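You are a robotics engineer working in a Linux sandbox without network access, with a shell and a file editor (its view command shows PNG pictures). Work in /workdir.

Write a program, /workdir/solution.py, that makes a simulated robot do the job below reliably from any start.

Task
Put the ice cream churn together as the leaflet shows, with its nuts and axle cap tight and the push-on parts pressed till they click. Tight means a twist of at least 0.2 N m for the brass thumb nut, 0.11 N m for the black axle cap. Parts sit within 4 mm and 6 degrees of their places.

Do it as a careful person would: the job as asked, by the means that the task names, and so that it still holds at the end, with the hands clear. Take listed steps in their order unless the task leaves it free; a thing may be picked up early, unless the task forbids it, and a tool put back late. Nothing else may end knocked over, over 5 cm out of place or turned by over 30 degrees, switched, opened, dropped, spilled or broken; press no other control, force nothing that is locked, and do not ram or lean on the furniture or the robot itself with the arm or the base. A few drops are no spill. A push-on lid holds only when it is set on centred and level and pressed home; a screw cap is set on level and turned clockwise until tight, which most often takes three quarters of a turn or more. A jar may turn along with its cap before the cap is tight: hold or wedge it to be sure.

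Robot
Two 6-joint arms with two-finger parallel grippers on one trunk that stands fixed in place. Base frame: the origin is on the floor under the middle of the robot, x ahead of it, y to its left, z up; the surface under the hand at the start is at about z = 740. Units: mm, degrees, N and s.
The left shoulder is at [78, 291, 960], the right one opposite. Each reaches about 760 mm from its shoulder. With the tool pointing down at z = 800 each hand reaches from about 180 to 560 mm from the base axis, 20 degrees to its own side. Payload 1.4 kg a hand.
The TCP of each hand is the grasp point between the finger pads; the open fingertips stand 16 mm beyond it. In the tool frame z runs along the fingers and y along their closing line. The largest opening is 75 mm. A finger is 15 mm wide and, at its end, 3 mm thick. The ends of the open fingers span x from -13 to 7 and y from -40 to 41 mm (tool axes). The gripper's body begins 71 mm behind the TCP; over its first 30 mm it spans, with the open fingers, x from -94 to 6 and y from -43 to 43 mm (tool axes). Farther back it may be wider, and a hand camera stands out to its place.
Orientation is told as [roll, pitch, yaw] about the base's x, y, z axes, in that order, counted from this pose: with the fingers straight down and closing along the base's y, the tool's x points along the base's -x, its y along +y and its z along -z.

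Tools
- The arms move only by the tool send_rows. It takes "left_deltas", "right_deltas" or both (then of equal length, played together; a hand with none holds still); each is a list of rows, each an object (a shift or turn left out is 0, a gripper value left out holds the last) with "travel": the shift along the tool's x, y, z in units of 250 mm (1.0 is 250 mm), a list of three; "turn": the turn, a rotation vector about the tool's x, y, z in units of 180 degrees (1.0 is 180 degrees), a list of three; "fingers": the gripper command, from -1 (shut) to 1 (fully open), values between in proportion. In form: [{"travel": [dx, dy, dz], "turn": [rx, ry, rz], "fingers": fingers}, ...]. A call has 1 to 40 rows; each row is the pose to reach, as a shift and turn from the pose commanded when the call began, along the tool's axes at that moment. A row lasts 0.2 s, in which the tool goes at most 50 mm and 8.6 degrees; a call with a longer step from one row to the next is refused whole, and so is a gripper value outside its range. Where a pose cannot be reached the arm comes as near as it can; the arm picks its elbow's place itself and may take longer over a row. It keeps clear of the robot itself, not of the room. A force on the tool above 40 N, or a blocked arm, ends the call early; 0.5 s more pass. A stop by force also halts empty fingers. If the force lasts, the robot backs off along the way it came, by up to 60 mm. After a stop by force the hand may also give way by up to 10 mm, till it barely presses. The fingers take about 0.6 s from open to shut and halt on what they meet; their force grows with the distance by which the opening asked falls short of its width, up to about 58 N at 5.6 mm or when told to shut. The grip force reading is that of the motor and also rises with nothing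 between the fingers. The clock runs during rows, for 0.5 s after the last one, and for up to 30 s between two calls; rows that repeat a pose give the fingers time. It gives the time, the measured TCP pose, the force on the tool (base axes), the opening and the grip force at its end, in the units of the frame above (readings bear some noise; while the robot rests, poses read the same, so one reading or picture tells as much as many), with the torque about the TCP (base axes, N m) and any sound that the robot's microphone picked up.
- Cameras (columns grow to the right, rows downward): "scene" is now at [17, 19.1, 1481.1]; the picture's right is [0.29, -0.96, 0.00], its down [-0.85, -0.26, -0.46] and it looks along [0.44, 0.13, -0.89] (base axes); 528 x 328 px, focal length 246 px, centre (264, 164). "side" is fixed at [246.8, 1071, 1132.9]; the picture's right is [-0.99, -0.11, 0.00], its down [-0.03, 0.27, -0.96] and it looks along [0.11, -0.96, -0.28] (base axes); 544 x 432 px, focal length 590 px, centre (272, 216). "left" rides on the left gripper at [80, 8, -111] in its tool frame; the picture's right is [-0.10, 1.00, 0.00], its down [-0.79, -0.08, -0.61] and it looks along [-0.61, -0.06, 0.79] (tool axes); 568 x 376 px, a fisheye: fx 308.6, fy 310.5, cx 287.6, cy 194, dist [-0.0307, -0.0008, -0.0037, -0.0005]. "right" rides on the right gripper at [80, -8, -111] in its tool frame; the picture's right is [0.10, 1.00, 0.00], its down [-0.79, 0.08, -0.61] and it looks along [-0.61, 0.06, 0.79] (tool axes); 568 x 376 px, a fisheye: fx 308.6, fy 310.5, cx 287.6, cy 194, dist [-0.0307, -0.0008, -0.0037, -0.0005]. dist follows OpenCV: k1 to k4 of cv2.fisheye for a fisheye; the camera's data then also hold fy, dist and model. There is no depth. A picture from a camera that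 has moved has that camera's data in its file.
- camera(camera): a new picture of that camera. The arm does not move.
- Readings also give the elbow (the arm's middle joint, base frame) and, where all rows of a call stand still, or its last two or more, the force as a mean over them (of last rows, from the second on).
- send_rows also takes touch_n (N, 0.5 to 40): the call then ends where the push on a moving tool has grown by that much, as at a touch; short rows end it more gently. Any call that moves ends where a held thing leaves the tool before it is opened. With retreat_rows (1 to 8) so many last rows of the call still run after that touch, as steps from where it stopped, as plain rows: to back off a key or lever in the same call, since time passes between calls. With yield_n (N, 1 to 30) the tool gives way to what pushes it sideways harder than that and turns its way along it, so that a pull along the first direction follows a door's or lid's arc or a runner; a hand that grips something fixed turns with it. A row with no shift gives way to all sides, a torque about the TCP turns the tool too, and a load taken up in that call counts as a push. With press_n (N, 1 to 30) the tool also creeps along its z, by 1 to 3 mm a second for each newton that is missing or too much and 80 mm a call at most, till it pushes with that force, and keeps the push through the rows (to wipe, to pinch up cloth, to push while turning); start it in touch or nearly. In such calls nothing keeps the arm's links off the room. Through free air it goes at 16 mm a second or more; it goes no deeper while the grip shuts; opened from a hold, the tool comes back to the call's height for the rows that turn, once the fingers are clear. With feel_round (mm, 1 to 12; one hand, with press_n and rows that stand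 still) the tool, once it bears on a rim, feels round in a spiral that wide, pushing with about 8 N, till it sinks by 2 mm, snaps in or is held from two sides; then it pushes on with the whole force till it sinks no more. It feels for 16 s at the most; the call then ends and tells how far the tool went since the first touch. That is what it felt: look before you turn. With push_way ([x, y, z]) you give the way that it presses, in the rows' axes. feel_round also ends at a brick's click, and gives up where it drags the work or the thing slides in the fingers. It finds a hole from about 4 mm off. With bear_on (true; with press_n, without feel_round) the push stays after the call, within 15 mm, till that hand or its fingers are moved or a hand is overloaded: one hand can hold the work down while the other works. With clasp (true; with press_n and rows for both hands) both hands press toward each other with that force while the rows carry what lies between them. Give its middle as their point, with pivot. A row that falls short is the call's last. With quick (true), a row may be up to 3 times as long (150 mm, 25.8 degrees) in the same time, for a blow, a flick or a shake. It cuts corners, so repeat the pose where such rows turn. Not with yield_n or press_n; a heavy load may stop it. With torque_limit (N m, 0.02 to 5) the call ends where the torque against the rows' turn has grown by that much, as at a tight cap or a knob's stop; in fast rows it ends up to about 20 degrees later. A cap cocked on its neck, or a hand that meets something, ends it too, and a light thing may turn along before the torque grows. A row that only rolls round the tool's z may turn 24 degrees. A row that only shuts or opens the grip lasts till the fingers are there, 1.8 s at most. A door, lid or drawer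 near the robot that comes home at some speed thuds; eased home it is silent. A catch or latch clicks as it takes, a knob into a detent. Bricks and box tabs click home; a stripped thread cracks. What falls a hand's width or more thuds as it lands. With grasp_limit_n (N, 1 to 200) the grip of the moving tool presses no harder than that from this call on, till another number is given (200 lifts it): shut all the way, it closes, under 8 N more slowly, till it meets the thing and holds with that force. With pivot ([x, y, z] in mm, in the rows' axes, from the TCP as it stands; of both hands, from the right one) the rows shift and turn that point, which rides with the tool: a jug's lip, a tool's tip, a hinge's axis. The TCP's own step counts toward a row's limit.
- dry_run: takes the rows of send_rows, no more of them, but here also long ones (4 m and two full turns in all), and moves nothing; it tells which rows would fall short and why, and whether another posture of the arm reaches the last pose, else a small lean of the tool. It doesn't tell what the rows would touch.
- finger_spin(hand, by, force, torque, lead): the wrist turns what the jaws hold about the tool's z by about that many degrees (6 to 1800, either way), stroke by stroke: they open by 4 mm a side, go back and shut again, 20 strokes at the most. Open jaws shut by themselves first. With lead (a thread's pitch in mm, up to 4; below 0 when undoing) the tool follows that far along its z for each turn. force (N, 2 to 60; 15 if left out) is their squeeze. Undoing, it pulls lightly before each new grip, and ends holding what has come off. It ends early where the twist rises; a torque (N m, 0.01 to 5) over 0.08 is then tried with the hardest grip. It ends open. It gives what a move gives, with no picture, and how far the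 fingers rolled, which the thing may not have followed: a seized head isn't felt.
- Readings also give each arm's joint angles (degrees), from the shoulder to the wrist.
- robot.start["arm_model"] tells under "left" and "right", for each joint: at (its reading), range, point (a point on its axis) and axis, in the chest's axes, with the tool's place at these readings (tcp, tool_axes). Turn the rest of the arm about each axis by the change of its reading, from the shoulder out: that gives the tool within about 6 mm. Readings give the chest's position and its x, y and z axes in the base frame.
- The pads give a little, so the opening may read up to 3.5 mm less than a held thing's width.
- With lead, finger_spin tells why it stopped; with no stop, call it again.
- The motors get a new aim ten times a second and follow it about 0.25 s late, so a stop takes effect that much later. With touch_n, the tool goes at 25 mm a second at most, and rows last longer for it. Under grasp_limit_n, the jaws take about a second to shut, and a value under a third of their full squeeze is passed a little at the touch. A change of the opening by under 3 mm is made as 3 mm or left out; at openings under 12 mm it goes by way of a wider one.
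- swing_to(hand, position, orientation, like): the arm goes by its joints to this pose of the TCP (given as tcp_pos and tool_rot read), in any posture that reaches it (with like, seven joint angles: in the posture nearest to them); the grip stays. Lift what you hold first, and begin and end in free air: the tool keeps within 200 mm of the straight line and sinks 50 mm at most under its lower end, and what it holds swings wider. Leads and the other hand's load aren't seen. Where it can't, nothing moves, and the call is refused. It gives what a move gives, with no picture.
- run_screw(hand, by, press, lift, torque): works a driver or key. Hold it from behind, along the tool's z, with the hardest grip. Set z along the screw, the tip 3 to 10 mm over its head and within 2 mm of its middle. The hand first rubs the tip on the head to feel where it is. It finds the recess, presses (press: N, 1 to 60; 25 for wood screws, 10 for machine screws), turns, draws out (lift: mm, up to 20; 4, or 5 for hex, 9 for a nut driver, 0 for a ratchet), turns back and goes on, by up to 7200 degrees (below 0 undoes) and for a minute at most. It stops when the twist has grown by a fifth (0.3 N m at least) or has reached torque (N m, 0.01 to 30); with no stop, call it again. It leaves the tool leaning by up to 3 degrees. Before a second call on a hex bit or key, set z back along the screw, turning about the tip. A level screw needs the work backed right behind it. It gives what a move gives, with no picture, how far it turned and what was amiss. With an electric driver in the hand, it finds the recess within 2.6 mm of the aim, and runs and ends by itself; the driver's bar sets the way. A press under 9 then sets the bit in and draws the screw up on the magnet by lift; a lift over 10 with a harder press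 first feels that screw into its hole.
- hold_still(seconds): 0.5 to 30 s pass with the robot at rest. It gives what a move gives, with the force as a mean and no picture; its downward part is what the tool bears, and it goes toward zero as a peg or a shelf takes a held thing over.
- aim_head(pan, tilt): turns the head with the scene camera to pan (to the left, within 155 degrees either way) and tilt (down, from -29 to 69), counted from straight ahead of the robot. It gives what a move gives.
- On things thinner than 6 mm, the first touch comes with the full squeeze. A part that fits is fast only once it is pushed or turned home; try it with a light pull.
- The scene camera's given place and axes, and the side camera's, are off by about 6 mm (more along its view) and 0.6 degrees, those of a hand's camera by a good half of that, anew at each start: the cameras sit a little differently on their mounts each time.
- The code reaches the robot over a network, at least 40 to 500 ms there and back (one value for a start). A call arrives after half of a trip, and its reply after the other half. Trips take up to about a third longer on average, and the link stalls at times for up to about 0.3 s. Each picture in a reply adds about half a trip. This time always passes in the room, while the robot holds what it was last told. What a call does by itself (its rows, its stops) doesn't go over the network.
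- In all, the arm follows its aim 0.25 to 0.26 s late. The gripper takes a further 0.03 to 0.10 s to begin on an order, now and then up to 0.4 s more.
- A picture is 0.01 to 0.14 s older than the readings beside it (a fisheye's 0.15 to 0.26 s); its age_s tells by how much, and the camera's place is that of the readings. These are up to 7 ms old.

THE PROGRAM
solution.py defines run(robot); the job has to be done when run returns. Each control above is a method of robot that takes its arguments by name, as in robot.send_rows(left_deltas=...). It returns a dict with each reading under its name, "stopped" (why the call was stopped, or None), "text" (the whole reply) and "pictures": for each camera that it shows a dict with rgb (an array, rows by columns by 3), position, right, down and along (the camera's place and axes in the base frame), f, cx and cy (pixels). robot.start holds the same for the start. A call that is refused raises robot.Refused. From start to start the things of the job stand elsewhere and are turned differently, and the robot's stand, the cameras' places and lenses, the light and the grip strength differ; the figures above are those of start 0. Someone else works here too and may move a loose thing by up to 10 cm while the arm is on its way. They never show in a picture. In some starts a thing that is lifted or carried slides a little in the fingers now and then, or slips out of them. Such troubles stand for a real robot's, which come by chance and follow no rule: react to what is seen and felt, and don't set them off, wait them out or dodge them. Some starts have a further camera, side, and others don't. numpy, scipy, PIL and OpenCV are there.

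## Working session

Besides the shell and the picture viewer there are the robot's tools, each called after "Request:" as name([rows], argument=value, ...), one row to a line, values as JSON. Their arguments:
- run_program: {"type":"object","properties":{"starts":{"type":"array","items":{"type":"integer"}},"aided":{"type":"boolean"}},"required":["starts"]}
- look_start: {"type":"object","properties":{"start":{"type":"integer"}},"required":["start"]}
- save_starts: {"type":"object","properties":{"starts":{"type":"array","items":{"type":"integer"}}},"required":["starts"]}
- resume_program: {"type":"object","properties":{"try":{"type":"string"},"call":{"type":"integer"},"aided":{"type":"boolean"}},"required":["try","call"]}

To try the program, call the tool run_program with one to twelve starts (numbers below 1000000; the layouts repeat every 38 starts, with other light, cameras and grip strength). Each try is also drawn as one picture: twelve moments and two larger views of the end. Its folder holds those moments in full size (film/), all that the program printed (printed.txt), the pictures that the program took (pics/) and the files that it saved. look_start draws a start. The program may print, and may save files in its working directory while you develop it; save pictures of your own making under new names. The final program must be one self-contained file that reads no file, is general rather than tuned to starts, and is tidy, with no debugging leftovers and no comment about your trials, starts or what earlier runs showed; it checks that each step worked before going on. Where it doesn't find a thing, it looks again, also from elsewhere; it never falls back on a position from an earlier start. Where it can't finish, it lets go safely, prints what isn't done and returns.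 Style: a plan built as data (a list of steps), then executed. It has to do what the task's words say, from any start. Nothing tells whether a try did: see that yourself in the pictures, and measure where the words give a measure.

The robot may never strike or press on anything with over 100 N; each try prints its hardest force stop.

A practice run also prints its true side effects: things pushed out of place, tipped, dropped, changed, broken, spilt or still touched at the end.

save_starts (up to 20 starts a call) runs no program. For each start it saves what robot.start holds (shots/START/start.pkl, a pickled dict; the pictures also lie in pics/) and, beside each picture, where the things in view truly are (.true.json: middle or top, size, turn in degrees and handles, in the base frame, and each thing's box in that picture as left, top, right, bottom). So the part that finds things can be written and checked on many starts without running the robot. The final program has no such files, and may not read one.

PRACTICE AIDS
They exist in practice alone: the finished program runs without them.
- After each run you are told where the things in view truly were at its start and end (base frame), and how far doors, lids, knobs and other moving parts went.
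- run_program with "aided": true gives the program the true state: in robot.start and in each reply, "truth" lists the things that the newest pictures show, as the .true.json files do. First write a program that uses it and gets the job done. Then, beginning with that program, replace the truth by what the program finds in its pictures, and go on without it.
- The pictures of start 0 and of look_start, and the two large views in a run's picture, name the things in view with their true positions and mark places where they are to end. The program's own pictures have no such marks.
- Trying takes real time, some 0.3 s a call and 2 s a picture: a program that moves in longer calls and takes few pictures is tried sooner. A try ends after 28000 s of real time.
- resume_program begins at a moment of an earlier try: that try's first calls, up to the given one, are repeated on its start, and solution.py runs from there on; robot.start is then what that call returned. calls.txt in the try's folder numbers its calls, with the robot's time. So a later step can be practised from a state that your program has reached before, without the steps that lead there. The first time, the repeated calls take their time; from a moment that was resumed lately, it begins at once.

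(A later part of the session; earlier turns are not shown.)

Request:
run_program(starts=[0,4,15,19,24,27,34,37,1,7,22,30], aided=true)

```text
start 0: the program ran to its end; ended at 1776 s after 1005 calls; force stops 0; side effects: none; picture: runs/034_start0/film.png
truly, at the start (base frame, mm): wooden churn pail middle [435.0, 212.0, 815.0], turned 180.0 degrees; cream can middle [455.0, 529.0, 798.0], turned -80.0 degrees; white dasher middle [475.0, 411.0, 817.0], turned -80.0 degrees; can lid middle [369.0, 453.0, 759.0], turned -80.0 degrees; green gear bridge middle [236.0, 437.0, 775.0], turned -81.0 degrees; large yellow gear middle [225.0, -57.0, 762.0], turned -121.0 degrees; brass thumb nut middle [210.0, -155.0, 755.0], turned -62.0 degrees; brass thumb nut middle [261.0, -257.0, 750.0], turned -64.0 degrees; small orange gear middle [453.0, -222.0, 753.0], turned 143.0 degrees; clear gear cover middle [312.0, -157.0, 757.0], turned 85.0 degrees; green crank middle [392.0, -75.0, 760.0], turned 2.0 degrees; black axle cap middle [395.0, -182.0, 756.0], turned -88.0 degrees; red crank grip middle [594.0, -170.0, 752.0], turned -159.0 degrees; blue gear board middle [338.0, -124.0, 745.0], turned -88.0 degrees; grey can board middle [376.0, 454.0, 747.0], turned -80.0 degrees; churn leaflet middle [707.0, 176.0, 873.0], turned -79.0 degrees
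truly, at the end (base frame, mm): wooden churn pail middle [305.0, 97.0, 815.0], turned 179.0 degrees; cream can middle [305.0, 98.0, 800.0], turned -171.0 degrees; white dasher middle [305.0, 97.0, 823.0], turned -121.0 degrees; can lid middle [305.0, 98.0, 855.0], turned 21.0 degrees; green gear bridge middle [305.0, 97.0, 895.0], turned -1.0 degrees; large yellow gear middle [341.0, 97.0, 896.0], turned -41.0 degrees; brass thumb nut middle [215.0, 99.0, 885.0], turned 141.0 degrees; brass thumb nut middle [395.0, 95.0, 885.0], turned 78.0 degrees; small orange gear middle [305.0, 97.0, 887.0], turned 31.0 degrees; clear gear cover middle [327.0, 97.0, 888.0], turned -2.0 degrees; green crank middle [341.0, 68.0, 910.0], turned -1.0 degrees; black axle cap middle [341.0, 97.0, 919.0], turned 24.0 degrees; red crank grip middle [340.0, 36.0, 927.0], turned -168.0 degrees; grey can board middle [376.0, 454.0, 747.0], turned -80.0 degrees; blue gear board middle [338.0, -124.0, 745.0], turned -88.0 degrees
The churn is put together.

start 4: the program ran to its end; ended at 1877 s after 1078 calls; force stops 0; side effects: none; picture: runs/034_start4/film.png
truly, at the start (base frame, mm): wooden churn pail middle [525.0, 164.0, 815.0], turned -7.0 degrees; cream can middle [624.0, 487.0, 798.0], turned -92.0 degrees; white dasher middle [778.0, 451.0, 809.0], turned 123.0 degrees; can lid middle [569.0, 359.0, 759.0], turned -9.0 degrees; green gear bridge middle [434.0, 473.0, 777.0], turned 174.0 degrees; large yellow gear middle [526.0, -39.0, 762.0], turned 103.0 degrees; brass thumb nut middle [455.0, -188.0, 755.0], turned 172.0 degrees; brass thumb nut middle [458.0, -38.0, 755.0], turned 131.0 degrees; small orange gear middle [438.0, -250.0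, 753.0], turned 85.0 degrees; clear gear cover middle [530.0, -161.0, 757.0], turned -77.0 degrees; green crank middle [587.0, -68.0, 760.0], turned 13.0 degrees; black axle cap middle [447.0, -92.0, 756.0], turned -124.0 degrees; red crank grip middle [647.0, -10.0, 759.0], turned -45.0 degrees; grey can board middle [532.0, 430.0, 747.0], turned -92.0 degrees; blue gear board middle [545.0, -126.0, 745.0], turned -77.0 degrees
truly, at the end (base frame, mm): wooden churn pail middle [431.0, 102.0, 815.0], turned 35.0 degrees; cream can middle [431.0, 102.0, 800.0], turned -158.0 degrees; white dasher middle [429.0, 101.0, 823.0], turned 109.0 degrees; can lid middle [430.0, 102.0, 855.0], turned -37.0 degrees; green gear bridge middle [430.0, 101.0, 895.0], turned -146.0 degrees; large yellow gear middle [425.0, -33.0, 762.0], turned 30.0 degrees; brass thumb nut middle [505.0, 153.0, 885.0], turned -119.0 degrees; brass thumb nut middle [357.0, 50.0, 885.0], turned 128.0 degrees; small orange gear middle [429.0, 101.0, 887.0], turned 125.0 degrees; clear gear cover middle [486.0, -115.0, 757.0], turned -69.0 degrees; green crank middle [599.0, -75.0, 761.0], turned -33.0 degrees; black axle cap middle [433.0, -188.0, 756.0], turned -129.0 degrees; red crank grip middle [736.0, -127.0, 752.0], turned -116.0 degrees; grey can board middle [532.0, 430.0, 747.0], turned -92.0 degrees
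large gear: no hand can take the large gear to its place
large gear: no hand can take the large gear to its place
large gear: no hand can take the large gear to its place
large gear: no hand can take the large gear to its place
large gear: no hand can take the large gear to its place
large gear: no hand can take the large gear to its place
Stopped: the large gear could not be fitted. Not done: large gear, cover, crank, cap, grip.

start 15: the program ran to its end; ended at 2857 s after 1401 calls; force stops 0; side effects: none; picture: runs/034_start15/film.png
truly, at the start (base frame, mm): wooden churn pail middle [568.0, 202.0, 815.0], turned 123.0 degrees; cream can middle [727.0, 524.0, 795.0], turned 120.0 degrees; white dasher middle [606.0, 413.0, 817.0], turned -97.0 degrees; can lid middle [487.0, 410.0, 759.0], turned -178.0 degrees; green gear bridge middle [379.0, 374.0, 775.0], turned 82.0 degrees; large yellow gear middle [471.0, -69.0, 762.0], turned -98.0 degrees; brass thumb nut middle [361.0, -134.0, 755.0], turned 155.0 degrees; brass thumb nut middle [367.0, -185.0, 755.0], turned 74.0 degrees; small orange gear middle [545.0, -188.0, 753.0], turned 130.0 degrees; clear gear cover middle [460.0, -168.0, 757.0], turned -98.0 degrees; green crank middle [547.0, -102.0, 760.0], turned -8.0 degrees; black axle cap middle [574.0, -249.0, 756.0], turned 56.0 degrees; red crank grip middle [702.0, -130.0, 751.0], turned -28.0 degrees; blue gear board middle [487.0, -140.0, 745.0], turned -98.0 degrees
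truly, at the end (base frame, mm): wooden churn pail middle [384.0, 83.0, 815.0], turned 62.0 degrees; cream can middle [382.0, 83.0, 800.0], turned 131.0 degrees; white dasher middle [382.0, 82.0, 823.0], turned -147.0 degrees; can lid middle [382.0, 83.0, 855.0], turned 114.0 degrees; green gear bridge middle [384.0, 83.0, 895.0], turned 62.0 degrees; large yellow gear middle [401.0, 115.0, 896.0], turned -95.0 degrees; brass thumb nut middle [426.0, 163.0, 885.0], turned 1.0 degrees; brass thumb nut middle [342.0, 3.0, 885.0], turned -107.0 degrees; small orange gear middle [382.0, 82.0, 887.0], turned 168.0 degrees; clear gear cover middle [394.0, 103.0, 888.0], turned 62.0 degrees; green crank middle [426.0, 101.0, 910.0], turned 61.0 degrees; black axle cap middle [400.0, 115.0, 919.0], turned 108.0 degrees; red crank grip middle [454.0, 86.0, 927.0], turned -164.0 degrees; grey can board middle [524.0, 484.0, 747.0], turned -97.0 degrees
crank: the crank sits badly in the fingers
crank: the crank sits badly in the fingers
crank: the crank sits badly in the fingers
crank: the crank sits badly in the fingers
crank: the churn is not where it was
grip: the grip does not go on
The churn is put together.

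start 19: the program ran to its end; ended at 2107 s after 1038 calls; force stops 0; side effects: none; picture: runs/034_start19/film.png
truly, at the start (base frame, mm): wooden churn pail middle [460.0, 51.0, 815.0], turned 53.0 degrees; cream can middle [595.0, 397.0, 798.0], turned -87.0 degrees; white dasher middle [601.0, 258.0, 817.0], turned -87.0 degrees; can lid middle [471.0, 353.0, 759.0], turned 1.0 degrees; green gear bridge middle [343.0, 345.0, 772.0], turned -92.0 degrees; large yellow gear middle [377.0, -229.0, 762.0], turned -81.0 degrees; brass thumb nut middle [304.0, -235.0, 755.0], turned 133.0 degrees; brass thumb nut middle [315.0, -313.0, 755.0], turned 180.0 degrees; small orange gear middle [307.0, -383.0, 753.0], turned -33.0 degrees; clear gear cover middle [402.0, -328.0, 757.0], turned -94.0 degrees; green crank middle [484.0, -255.0, 760.0], turned -4.0 degrees; black axle cap middle [470.0, -336.0, 756.0], turned 92.0 degrees; red crank grip middle [551.0, -121.0, 751.0], turned -43.0 degrees; blue gear board middle [426.0, -298.0, 745.0], turned -94.0 degrees; grey can board middle [508.0, 333.0, 747.0], turned -87.0 degrees
truly, at the end (base frame, mm): wooden churn pail middle [382.0, 21.0, 815.0], turned 51.0 degrees; cream can middle [380.0, 21.0, 800.0], turned -110.0 degrees; white dasher middle [380.0, 21.0, 823.0], turned -117.0 degrees; can lid middle [380.0, 20.0, 855.0], turned -65.0 degrees; green gear bridge middle [381.0, 21.0, 895.0], turned 51.0 degrees; large yellow gear middle [404.0, 50.0, 896.0], turned -108.0 degrees; brass thumb nut middle [438.0, 91.0, 885.0], turned -144.0 degrees; brass thumb nut middle [325.0, -49.0, 885.0], turned -44.0 degrees; small orange gear middle [380.0, 21.0, 887.0], turned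 -40.0 degrees; clear gear cover middle [395.0, 39.0, 888.0], turned 51.0 degrees; green crank middle [426.0, 31.0, 910.0], turned 50.0 degrees; black axle cap middle [404.0, 50.0, 919.0], turned 97.0 degrees; red crank grip middle [451.0, 11.0, 927.0], turned -97.0 degrees; blue gear board middle [426.0, -298.0, 745.0], turned -94.0 degrees; grey can board middle [508.0, 333.0, 747.0], turned -87.0 degrees
The churn is put together.

start 24: the program ran to its end; ended at 2367 s after 1132 calls; force stops 0; side effects: none; picture: runs/034_start24/film.png
truly, at the start (base frame, mm): wooden churn pail middle [426.0, 99.0, 815.0], turned 124.0 degrees; cream can middle [643.0, 410.0, 790.0], turned -104.0 degrees; white dasher middle [540.0, 381.0, 817.0], turned -93.0 degrees; can lid middle [445.0, 446.0, 759.0], turned -93.0 degrees; green gear bridge middle [353.0, 452.0, 780.0], turned -93.0 degrees; large yellow gear middle [324.0, -102.0, 762.0], turned 62.0 degrees; brass thumb nut middle [269.0, -127.0, 755.0], turned 4.0 degrees; brass thumb nut middle [277.0, -168.0, 755.0], turned 12.0 degrees; small orange gear middle [328.0, -276.0, 753.0], turned -123.0 degrees; clear gear cover middle [393.0, -220.0, 757.0], turned -86.0 degrees; green crank middle [453.0, -111.0, 760.0], turned -174.0 degrees; black axle cap middle [479.0, -276.0, 756.0], turned -34.0 degrees; red crank grip middle [530.0, -227.0, 760.0], turned 170.0 degrees; grey can board middle [453.0, 446.0, 747.0], turned -93.0 degrees; blue gear board middle [412.0, -188.0, 745.0], turned -86.0 degrees
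truly, at the end (base frame, mm): wooden churn pail middle [319.0, 64.0, 815.0], turned 124.0 degrees; cream can middle [319.0, 64.0, 800.0], turned 152.0 degrees; white dasher middle [320.0, 64.0, 823.0], turned -147.0 degrees; can lid middle [319.0, 64.0, 855.0], turned -155.0 degrees; green gear bridge middle [319.0, 65.0, 895.0], turned 124.0 degrees; large yellow gear middle [299.0, 95.0, 896.0], turned 61.0 degrees; brass thumb nut middle [369.0, -11.0, 885.0], turned -101.0 degrees; brass thumb nut middle [269.0, 139.0, 885.0], turned 139.0 degrees; small orange gear middle [320.0, 64.0, 887.0], turned 141.0 degrees; clear gear cover middle [307.0, 84.0, 888.0], turned 124.0 degrees; green crank middle [323.0, 111.0, 910.0], turned 124.0 degrees; black axle cap middle [299.0, 95.0, 919.0], turned 62.0 degrees; red crank grip middle [349.0, 129.0, 927.0], turned 38.0 degrees; grey can board middle [453.0, 446.0, 747.0], turned -93.0 degrees; blue gear board middle [412.0, -188.0, 745.0], turned -86.0 degrees
The churn is put together.

start 27: the program ran to its end; ended at 1965 s after 949 calls; force stops 0; side effects: none; picture: runs/034_start27/film.png
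truly, at the start (base frame, mm): wooden churn pail middle [561.0, -55.0, 815.0], turned -168.0 degrees; cream can middle [567.0, 337.0, 798.0], turned -92.0 degrees; white dasher middle [756.0, 241.0, 809.0], turned 66.0 degrees; can lid middle [466.0, 281.0, 759.0], turned -92.0 degrees; green gear bridge middle [374.0, 284.0, 780.0], turned -92.0 degrees; large yellow gear middle [419.0, -203.0, 762.0], turned -155.0 degrees; brass thumb nut middle [330.0, -249.0, 747.0], turned 158.0 degrees; brass thumb nut middle [584.0, -454.0, 750.0], turned 99.0 degrees; small orange gear middle [369.0, -393.0, 753.0], turned -40.0 degrees; clear gear cover middle [463.0, -336.0, 757.0], turned -98.0 degrees; green crank middle [551.0, -271.0, 760.0], turned -8.0 degrees; black axle cap middle [454.0, -407.0, 756.0], turned 177.0 degrees; red crank grip middle [610.0, -298.0, 760.0], turned -172.0 degrees; grey can board middle [474.0, 281.0, 747.0], turned -92.0 degrees; blue gear board middle [490.0, -309.0, 745.0], turned -98.0 degrees
truly, at the end (base frame, mm): wooden churn pail middle [382.0, -1.0, 815.0], turned -163.0 degrees; cream can middle [381.0, 0.0, 800.0], turned -149.0 degrees; white dasher middle [381.0, 0.0, 823.0], turned 91.0 degrees; can lid middle [381.0, 0.0, 855.0], turned 130.0 degrees; green gear bridge middle [381.0, -1.0, 895.0], turned 17.0 degrees; large yellow gear middle [415.0, 9.0, 896.0], turned 170.0 degrees; brass thumb nut middle [468.0, 25.0, 885.0], turned -146.0 degrees; brass thumb nut middle [295.0, -27.0, 885.0], turned -86.0 degrees; small orange gear middle [381.0, 0.0, 887.0], turned -151.0 degrees; clear gear cover middle [464.0, -336.0, 757.0], turned -99.0 degrees; green crank middle [548.0, -271.0, 760.0], turned -18.0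 degrees; black axle cap middle [456.0, -407.0, 756.0], turned 177.0 degrees; red crank grip middle [607.0, -296.0, 760.0], turned 105.0 degrees; grey can board middle [474.0, 281.0, 747.0], turned -92.0 degrees; blue gear board middle [492.0, -309.0, 745.0], turned -98.0 degrees
lid: the lid is stuck
nut: the fingers did not get to the nut
nut: the fingers did not get to the nut
nut: the fingers did not get to the nut
cover: the right arm was stopped: stopped in row 6 (right hand): the held thing left the tool; the commanded pose is now the measured one
cover: there is no place for the cover
 arm, room.mounted("pail"), arm.q, locate_churn):
                ~~~~~~~~^^^^^^^^^^^^^^^^^^^^^^^^^^^^^^^^^^^^^^^^^^^^^^^^^^^^^^
  File "solution.py", line 1614, in seek_out
    views = room.look_at(arm, marks_of(thing), 150 + thing.shape.radius + extra, 3, like)
  File "solution.py", line 1296, in look_at
    views.append(arm.look())
                 ~~~~~~~~^^
  File "solution.py", line 2208, in g
    if before: before(*a,**k)
               ~~~~~~^^^^^^^^
  File "solution.py", line 2250, in _cap
    if _S['robot'].t>LIMIT or _S.get('troubles',0)>MAXT: raise SystemExit('dev limit')
                                                         ^^^^^^^^^^^^^^^^^^^^^^^^^^^^^
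SystemExit: dev limit

start 34: the program ran to its end; ended at 634 s after 351 calls; force stops 0; side effects: churn nut1 is still touched; picture: runs/034_start34/film.png
truly, at the start (base frame, mm): wooden churn pail middle [569.0, -9.0, 815.0], turned -116.0 degrees; cream can middle [637.0, 351.0, 798.0], turned -104.0 degrees; white dasher middle [614.0, 211.0, 818.0], turned -136.0 degrees; can lid middle [527.0, 316.0, 759.0], turned -104.0 degrees; green gear bridge middle [388.0, 289.0, 778.0], turned -94.0 degrees; large yellow gear middle [424.0, -231.0, 762.0], turned 32.0 degrees; brass thumb nut middle [343.0, -200.0, 755.0], turned 147.0 degrees; brass thumb nut middle [531.0, -382.0, 755.0], turned 97.0 degrees; small orange gear middle [385.0, -385.0, 753.0], turned -63.0 degrees; clear gear cover middle [456.0, -326.0, 757.0], turned -83.0 degrees; green crank middle [363.0, -291.0, 760.0], turned 8.0 degrees; black axle cap middle [521.0, -334.0, 756.0], turned -83.0 degrees; red crank grip middle [734.0, -247.0, 751.0], turned -114.0 degrees; blue gear board middle [474.0, -292.0, 745.0], turned -83.0 degrees
truly, at the end (base frame, mm): wooden churn pail middle [380.0, 0.0, 815.0], turned -116.0 degrees; cream can middle [379.0, 1.0, 800.0], turned -164.0 degrees; white dasher middle [380.0, 2.0, 823.0], turned -175.0 degrees; can lid middle [379.0, 2.0, 855.0], turned -153.0 degrees; green gear bridge middle [379.0, 1.0, 895.0], turned 64.0 degrees; large yellow gear middle [424.0, -231.0, 762.0], turned 32.0 degrees; brass thumb nut middle [192.0, -415.0, 999.0], turned -2.0 degrees; brass thumb nut middle [531.0, -382.0, 755.0], turned 97.0 degrees; small orange gear middle [385.0, -385.0, 753.0], turned -63.0 degrees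; clear gear cover middle [456.0, -326.0, 757.0], turned -83.0 degrees; green crank middle [363.0, -291.0, 760.0], turned 8.0 degrees; black axle cap middle [521.0, -334.0, 756.0], turned -83.0 degrees; red crank grip middle [734.0, -247.0, 751.0], turned -114.0 degrees; blue gear board middle [474.0, -292.0, 745.0], turned -83.0 degrees
nut: a pose is out of reach
nut: there is no place for the nut
nut: there is no place for the nut
nut: there is no place for the nut
nut: there is no place for the nut
nut: there is no place for the nut
Stopped: the nut could not be fitted. Not done: nut, nut, small gear, large gear, cover, crank, cap, grip.

start 37: the program ran to its end; ended at 2088 s after 1105 calls; force stops 0; side effects: none; picture: runs/034_start37/film.png
truly, at the start (base frame, mm): wooden churn pail middle [484.0, 172.0, 815.0], turned -24.0 degrees; cream can middle [626.0, 523.0, 798.0], turned -87.0 degrees; white dasher middle [650.0, 413.0, 818.0], turned -103.0 degrees; can lid middle [531.0, 457.0, 759.0], turned -87.0 degrees; green gear bridge middle [440.0, 452.0, 780.0], turned -87.0 degrees; large yellow gear middle [470.0, -57.0, 762.0], turned -90.0 degrees; brass thumb nut middle [388.0, -29.0, 755.0], turned -84.0 degrees; brass thumb nut middle [334.0, -56.0, 750.0], turned -83.0 degrees; small orange gear middle [374.0, -117.0, 753.0], turned -92.0 degrees; clear gear cover middle [475.0, -174.0, 757.0], turned 90.0 degrees; green crank middle [550.0, -79.0, 760.0], turned 0.0 degrees; black axle cap middle [383.0, -228.0, 756.0], turned -65.0 degrees; red crank grip middle [694.0, -65.0, 752.0], turned 75.0 degrees; blue gear board middle [495.0, -125.0, 745.0], turned -90.0 degrees; grey can board middle [539.0, 458.0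, 747.0], turned -87.0 degrees
truly, at the end (base frame, mm): wooden churn pail middle [385.0, 122.0, 815.0], turned 32.0 degrees; cream can middle [384.0, 121.0, 800.0], turned -85.0 degrees; white dasher middle [383.0, 122.0, 823.0], turned -177.0 degrees; can lid middle [384.0, 122.0, 855.0], turned -161.0 degrees; green gear bridge middle [385.0, 123.0, 895.0], turned -148.0 degrees; large yellow gear middle [355.0, 104.0, 896.0], turned -158.0 degrees; brass thumb nut middle [308.0, 75.0, 885.0], turned -90.0 degrees; brass thumb nut middle [461.0, 170.0, 885.0], turned -31.0 degrees; small orange gear middle [383.0, 122.0, 887.0], turned -70.0 degrees; clear gear cover middle [366.0, 111.0, 888.0], turned -149.0 degrees; green crank middle [340.0, 129.0, 910.0], turned -149.0 degrees; black axle cap middle [354.0, 104.0, 919.0], turned 22.0 degrees; red crank grip middle [323.0, 156.0, 927.0], turned 102.0 degrees; grey can board middle [539.0, 458.0, 747.0], turned -87.0 degrees
dasher: the dasher is not on its seat
The churn is put together.

start 1: the program ran to its end; ended at 1912 s after 1075 calls; force stops 0; side effects: none; picture: runs/034_start1/film.png
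truly, at the start (base frame, mm): wooden churn pail middle [404.0, 84.0, 815.0], turned 110.0 degrees; cream can middle [601.0, 352.0, 794.0], turned 167.0 degrees; white dasher middle [483.0, 308.0, 817.0], turned -102.0 degrees; can lid middle [399.0, 387.0, 759.0], turned -102.0 degrees; green gear bridge middle [313.0, 439.0, 780.0], turned 83.0 degrees; large yellow gear middle [316.0, -224.0, 762.0], turned 75.0 degrees; brass thumb nut middle [440.0, -425.0, 750.0], turned -77.0 degrees; brass thumb nut middle [263.0, -233.0, 755.0], turned 5.0 degrees; small orange gear middle [282.0, -364.0, 753.0], turned -6.0 degrees; clear gear cover middle [382.0, -313.0, 757.0], turned 105.0 degrees; green crank middle [457.0, -245.0, 760.0], turned 4.0 degrees; black axle cap middle [309.0, -306.0, 756.0], turned -41.0 degrees; red crank grip middle [494.0, -335.0, 760.0], turned 84.0 degrees; blue gear board middle [406.0, -296.0, 745.0], turned -86.0 degrees; grey can board middle [407.0, 385.0, 747.0], turned -102.0 degrees
truly, at the end (base frame, mm): wooden churn pail middle [365.0, 74.0, 815.0], turned 119.0 degrees; cream can middle [365.0, 74.0, 800.0], turned 144.0 degrees; white dasher middle [363.0, 74.0, 823.0], turned -136.0 degrees; can lid middle [363.0, 73.0, 855.0], turned 167.0 degrees; green gear bridge middle [363.0, 75.0, 895.0], turned -61.0 degrees; large yellow gear middle [381.0, 43.0, 896.0], turned 0.0 degrees; brass thumb nut middle [408.0, -4.0, 885.0], turned 2.0 degrees; brass thumb nut middle [321.0, 153.0, 885.0], turned 151.0 degrees; small orange gear middle [363.0, 74.0, 887.0], turned -25.0 degrees; clear gear cover middle [374.0, 55.0, 887.0], turned -60.0 degrees; green crank middle [356.0, 29.0, 910.0], turned -60.0 degrees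; black axle cap middle [381.0, 43.0, 919.0], turned -100.0 degrees; red crank grip middle [328.0, 13.0, 927.0], turned -84.0 degrees; grey can board middle [407.0, 385.0, 747.0], turned -102.0 degrees; blue gear board middle [406.0, -296.0, 745.0], turned -86.0 degrees
The churn is put together.

start 7: the program ran to its end; ended at 2482 s after 1216 calls; force stops 1, the hardest at 81 N; side effects: none; picture: runs/034_start7/film.png
truly, at the start (base frame, mm): wooden churn pail middle [370.0, 183.0, 815.0], turned -79.0 degrees; cream can middle [535.0, 554.0, 798.0], turned -108.0 degrees; white dasher middle [507.0, 427.0, 817.0], turned 140.0 degrees; can lid middle [423.0, 527.0, 759.0], turned -108.0 degrees; green gear bridge middle [325.0, 597.0, 780.0], turned 73.0 degrees; large yellow gear middle [372.0, -86.0, 762.0], turned -95.0 degrees; brass thumb nut middle [236.0, 0.0, 747.0], turned -5.0 degrees; brass thumb nut middle [303.0, -40.0, 755.0], turned -140.0 degrees; small orange gear middle [283.0, -245.0, 753.0], turned -147.0 degrees; clear gear cover middle [366.0, -185.0, 757.0], turned -95.0 degrees; green crank middle [450.0, -114.0, 760.0], turned -5.0 degrees; black axle cap middle [441.0, -220.0, 756.0], turned -95.0 degrees; red crank grip middle [526.0, -122.0, 761.0], turned 174.0 degrees; grey can board middle [431.0, 525.0, 747.0], turned -108.0 degrees; blue gear board middle [391.0, -156.0, 745.0], turned -95.0 degrees
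truly, at the end (base frame, mm): wooden churn pail middle [310.0, 125.0, 815.0], turned -116.0 degrees; cream can middle [309.0, 125.0, 800.0], turned -128.0 degrees; white dasher middle [310.0, 125.0, 823.0], turned 97.0 degrees; can lid middle [309.0, 125.0, 855.0], turned 174.0 degrees; green gear bridge middle [310.0, 125.0, 895.0], turned 64.0 degrees; large yellow gear middle [326.0, 157.0, 896.0], turned -53.0 degrees; brass thumb nut middle [271.0, 44.0, 885.0], turned -87.0 degrees; brass thumb nut middle [349.0, 206.0, 885.0], turned 48.0 degrees; small orange gear middle [310.0, 125.0, 887.0], turned -174.0 degrees; clear gear cover middle [320.0, 145.0, 888.0], turned 64.0 degrees; green crank middle [352.0, 144.0, 910.0], turned 64.0 degrees; black axle cap middle [326.0, 157.0, 919.0], turned 20.0 degrees; red crank grip middle [380.0, 130.0, 927.0], turned 61.0 degrees; grey can board middle [431.0, 525.0, 747.0], turned -108.0 degrees; blue gear board middle [391.0, -155.0, 745.0], turned -95.0 degrees
crank: the left arm was stopped: stopped in row 7 (left hand): the held thing left the tool; the commanded pose is now the measured one
grip: the right arm was stopped: stopped in row 3 (right hand): the force on the tool passed its limit at 81 N (the readings are from after the stop); the commanded pose is now the measured one
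The churn is put together.

start 22: the program ran to its end; ended at 1079 s after 481 calls; force stops 0; side effects: churn nut1 is still touched; picture: runs/034_start22/film.png
truly, at the start (base frame, mm): wooden churn pail middle [488.0, 20.0, 815.0], turned 19.0 degrees; cream can middle [692.0, 381.0, 790.0], turned -27.0 degrees; white dasher middle [510.0, 207.0, 817.0], turned -90.0 degrees; can lid middle [412.0, 267.0, 759.0], turned -90.0 degrees; green gear bridge middle [320.0, 266.0, 780.0], turned -90.0 degrees; large yellow gear middle [343.0, -316.0, 762.0], turned -96.0 degrees; brass thumb nut middle [345.0, -232.0, 755.0], turned -84.0 degrees; brass thumb nut middle [310.0, -175.0, 750.0], turned 117.0 degrees; small orange gear middle [503.0, -373.0, 753.0], turned 30.0 degrees; clear gear cover middle [433.0, -325.0, 757.0], turned -84.0 degrees; green crank middle [502.0, -240.0, 760.0], turned 6.0 degrees; black axle cap middle [508.0, -313.0, 756.0], turned 164.0 degrees; red crank grip middle [668.0, -163.0, 751.0], turned 1.0 degrees; blue gear board middle [452.0, -292.0, 745.0], turned -84.0 degrees; grey can board middle [420.0, 267.0, 747.0], turned -90.0 degrees
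truly, at the end (base frame, mm): wooden churn pail middle [382.0, 5.0, 815.0], turned 18.0 degrees; cream can middle [381.0, 7.0, 800.0], turned -95.0 degrees; white dasher middle [380.0, 6.0, 823.0], turned -131.0 degrees; can lid middle [380.0, 7.0, 855.0], turned -55.0 degrees; green gear bridge middle [381.0, 6.0, 895.0], turned 19.0 degrees; large yellow gear middle [343.0, -315.0, 762.0], turned -96.0 degrees; brass thumb nut middle [485.0, 46.0, 901.0], turned 5.0 degrees; brass thumb nut middle [310.0, -175.0, 750.0], turned 116.0 degrees; small orange gear middle [503.0, -373.0, 753.0], turned 29.0 degrees; clear gear cover middle [433.0, -324.0, 757.0], turned -84.0 degrees; green crank middle [502.0, -239.0, 760.0], turned 6.0 degrees; black axle cap middle [508.0, -313.0, 756.0], turned 164.0 degrees; red crank grip middle [668.0, -163.0, 751.0], turned 1.0 degrees; grey can board middle [420.0, 267.0, 747.0], turned -90.0 degrees; churn leaflet middle [813.0, 14.0, 873.0], turned -90.0 degrees; blue gear board middle [452.0, -291.0, 745.0], turned -84.0 degrees
can: the left arm was stopped: stopped in row 5 (left hand): the held thing left the tool; the commanded pose is now the measured one
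lid: the left arm was stopped: stopped in row 7 (left hand): the held thing left the tool; the commanded pose is now the measured one
nut: the fingers did not get to the nut
nut: the right arm was stopped: out of reach
nut: a pose is out of reach
nut: a pose is out of reach
nut: a pose is out of reach
nut: a pose is out of reach
Stopped: the nut could not be fitted. Not done: nut, nut, small gear, large gear, cover, crank, cap, grip.

start 30: the program ran to its end; ended at 1973 s after 1168 calls; force stops 0; side effects: none; picture: runs/034_start30/film.png
truly, at the start (base frame, mm): wooden churn pail middle [495.0, 209.0, 815.0], turned -91.0 degrees; cream can middle [476.0, 590.0, 798.0], turned -93.0 degrees; white dasher middle [534.0, 393.0, 809.0], turned 94.0 degrees; can lid middle [375.0, 536.0, 759.0], turned -93.0 degrees; green gear bridge middle [283.0, 541.0, 780.0], turned -93.0 degrees; large yellow gear middle [357.0, -8.0, 762.0], turned -80.0 degrees; brass thumb nut middle [241.0, -146.0, 750.0], turned 94.0 degrees; brass thumb nut middle [363.0, 57.0, 750.0], turned 78.0 degrees; small orange gear middle [256.0, -52.0, 753.0], turned -94.0 degrees; clear gear cover middle [319.0, -149.0, 757.0], turned 110.0 degrees; green crank middle [439.0, -15.0, 760.0], turned 10.0 degrees; black axle cap middle [294.0, -24.0, 756.0], turned -89.0 degrees; red crank grip middle [504.0, 102.0, 752.0], turned 76.0 degrees; blue gear board middle [393.0, -71.0, 745.0], turned -80.0 degrees; grey can board middle [383.0, 535.0, 747.0], turned -93.0 degrees
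truly, at the end (base frame, mm): wooden churn pail middle [307.0, 167.0, 815.0], turned -112.0 degrees; cream can middle [308.0, 167.0, 800.0], turned 137.0 degrees; white dasher middle [307.0, 167.0, 823.0], turned 134.0 degrees; can lid middle [307.0, 167.0, 855.0], turned -150.0 degrees; green gear bridge middle [481.0, 280.0, 765.0], turned 135.0 degrees; large yellow gear middle [357.0, -8.0, 762.0], turned -80.0 degrees; brass thumb nut middle [241.0, -146.0, 750.0], turned 94.0 degrees; brass thumb nut middle [363.0, 57.0, 750.0], turned 78.0 degrees; small orange gear middle [256.0, -52.0, 753.0], turned -94.0 degrees; clear gear cover middle [319.0, -149.0, 757.0], turned 110.0 degrees; green crank middle [439.0, -15.0, 760.0], turned 10.0 degrees; black axle cap middle [294.0, -24.0, 756.0], turned -89.0 degrees; red crank grip middle [504.0, 102.0, 752.0], turned 76.0 degrees; grey can board middle [383.0, 535.0, 747.0], turned -93.0 degrees
bridge: the bridge does not go on
bridge: the bridge does not go on
bridge: the bridge does not go on
bridge: the bridge does not go on
bridge: the bridge does not go on
bridge: the bridge does not go on
Stopped: the bridge could not be fitted. Not done: bridge, nut, nut, small gear, large gear, cover, crank, cap, grip.
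```

```bash
cd /workdir; ls runs/034_start4 | head -50 | tr '\n' ' '; ls runs/034_start4/pics | wc -l; grep -n "==\|!!\|survey again" runs/034_start4/log.txt | cut -c1-150
```

```text
calls.txt film film.png fits.pkl log.txt pics plays.pkl printed.txt s1039.pkl s106.pkl s144.pkl s203.pkl s240.pkl s256.pkl s286.pkl s303.pkl s335.pkl s351.pkl s521.pkl s538.pkl s57.pkl s679.pkl s764.pkl s789.pkl s863.pkl s907.pkl s951.pkl s995.pkl solution.py 614
30:  57    84 == 0 can cpu 26
42: 106   206 == fit can cpu 28
51: 144   274 == 1 dasher cpu 29
69: 203   391 == fit dasher cpu 33
79: 240   456 == 2 lid cpu 35
86: 256   487 == fit lid cpu 36
99: 286   538 == 3 bridge cpu 38
106: 303   568 == fit bridge cpu 38
118: 335   623 == 4 nut cpu 40
125: 351   649 == fit nut cpu 41
152: 521   974 == 5 nut cpu 44
159: 538  1007 == fit nut cpu 45
182: 679  1264 == 6 small gear cpu 48
187: 692  1284  survey again
206: 764  1400 == fit small gear cpu 60
217: 789  1451 == 7 large gear cpu 61
253: 855  1544 !! trouble no hand can take the large gear to its place ['_run_code', '<module>', 'run', 'run', 'persist', 'carry_out', 'fetch']
257: 863  1558 == 7 large gear cpu 74
282: 899  1611 !! trouble no hand can take the large gear to its place ['_run_code', '<module>', 'run', 'run', 'persist', 'carry_out', 'fetch']
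286: 907  1622 == 7 large gear cpu 83
311: 943  1676 !! trouble no hand can take the large gear to its place ['_run_code', '<module>', 'run', 'run', 'persist', 'carry_out', 'fetch']
315: 951  1688 == 7 large gear cpu 91
341: 987  1739 !! trouble no hand can take the large gear to its place ['_run_code', '<module>', 'run', 'run', 'persist', 'carry_out', 'fetch']
345: 995  1750 == 7 large gear cpu 100
370:1031  1804 !! trouble no hand can take the large gear to its place ['_run_code', '<module>', 'run', 'run', 'persist', 'carry_out', 'fetch']
374:1039  1817 == 7 large gear cpu 108
399:1075  1870 !! trouble no hand can take the large gear to its place ['_run_code', '<module>', 'run', 'run', 'persist', 'carry_out', 'fetch']
400:1075  1870 !! trouble the large gear could not be fitted ['_run_module_as_main', '_run_code', '<module>', 'run', 'run', 'persist']
```

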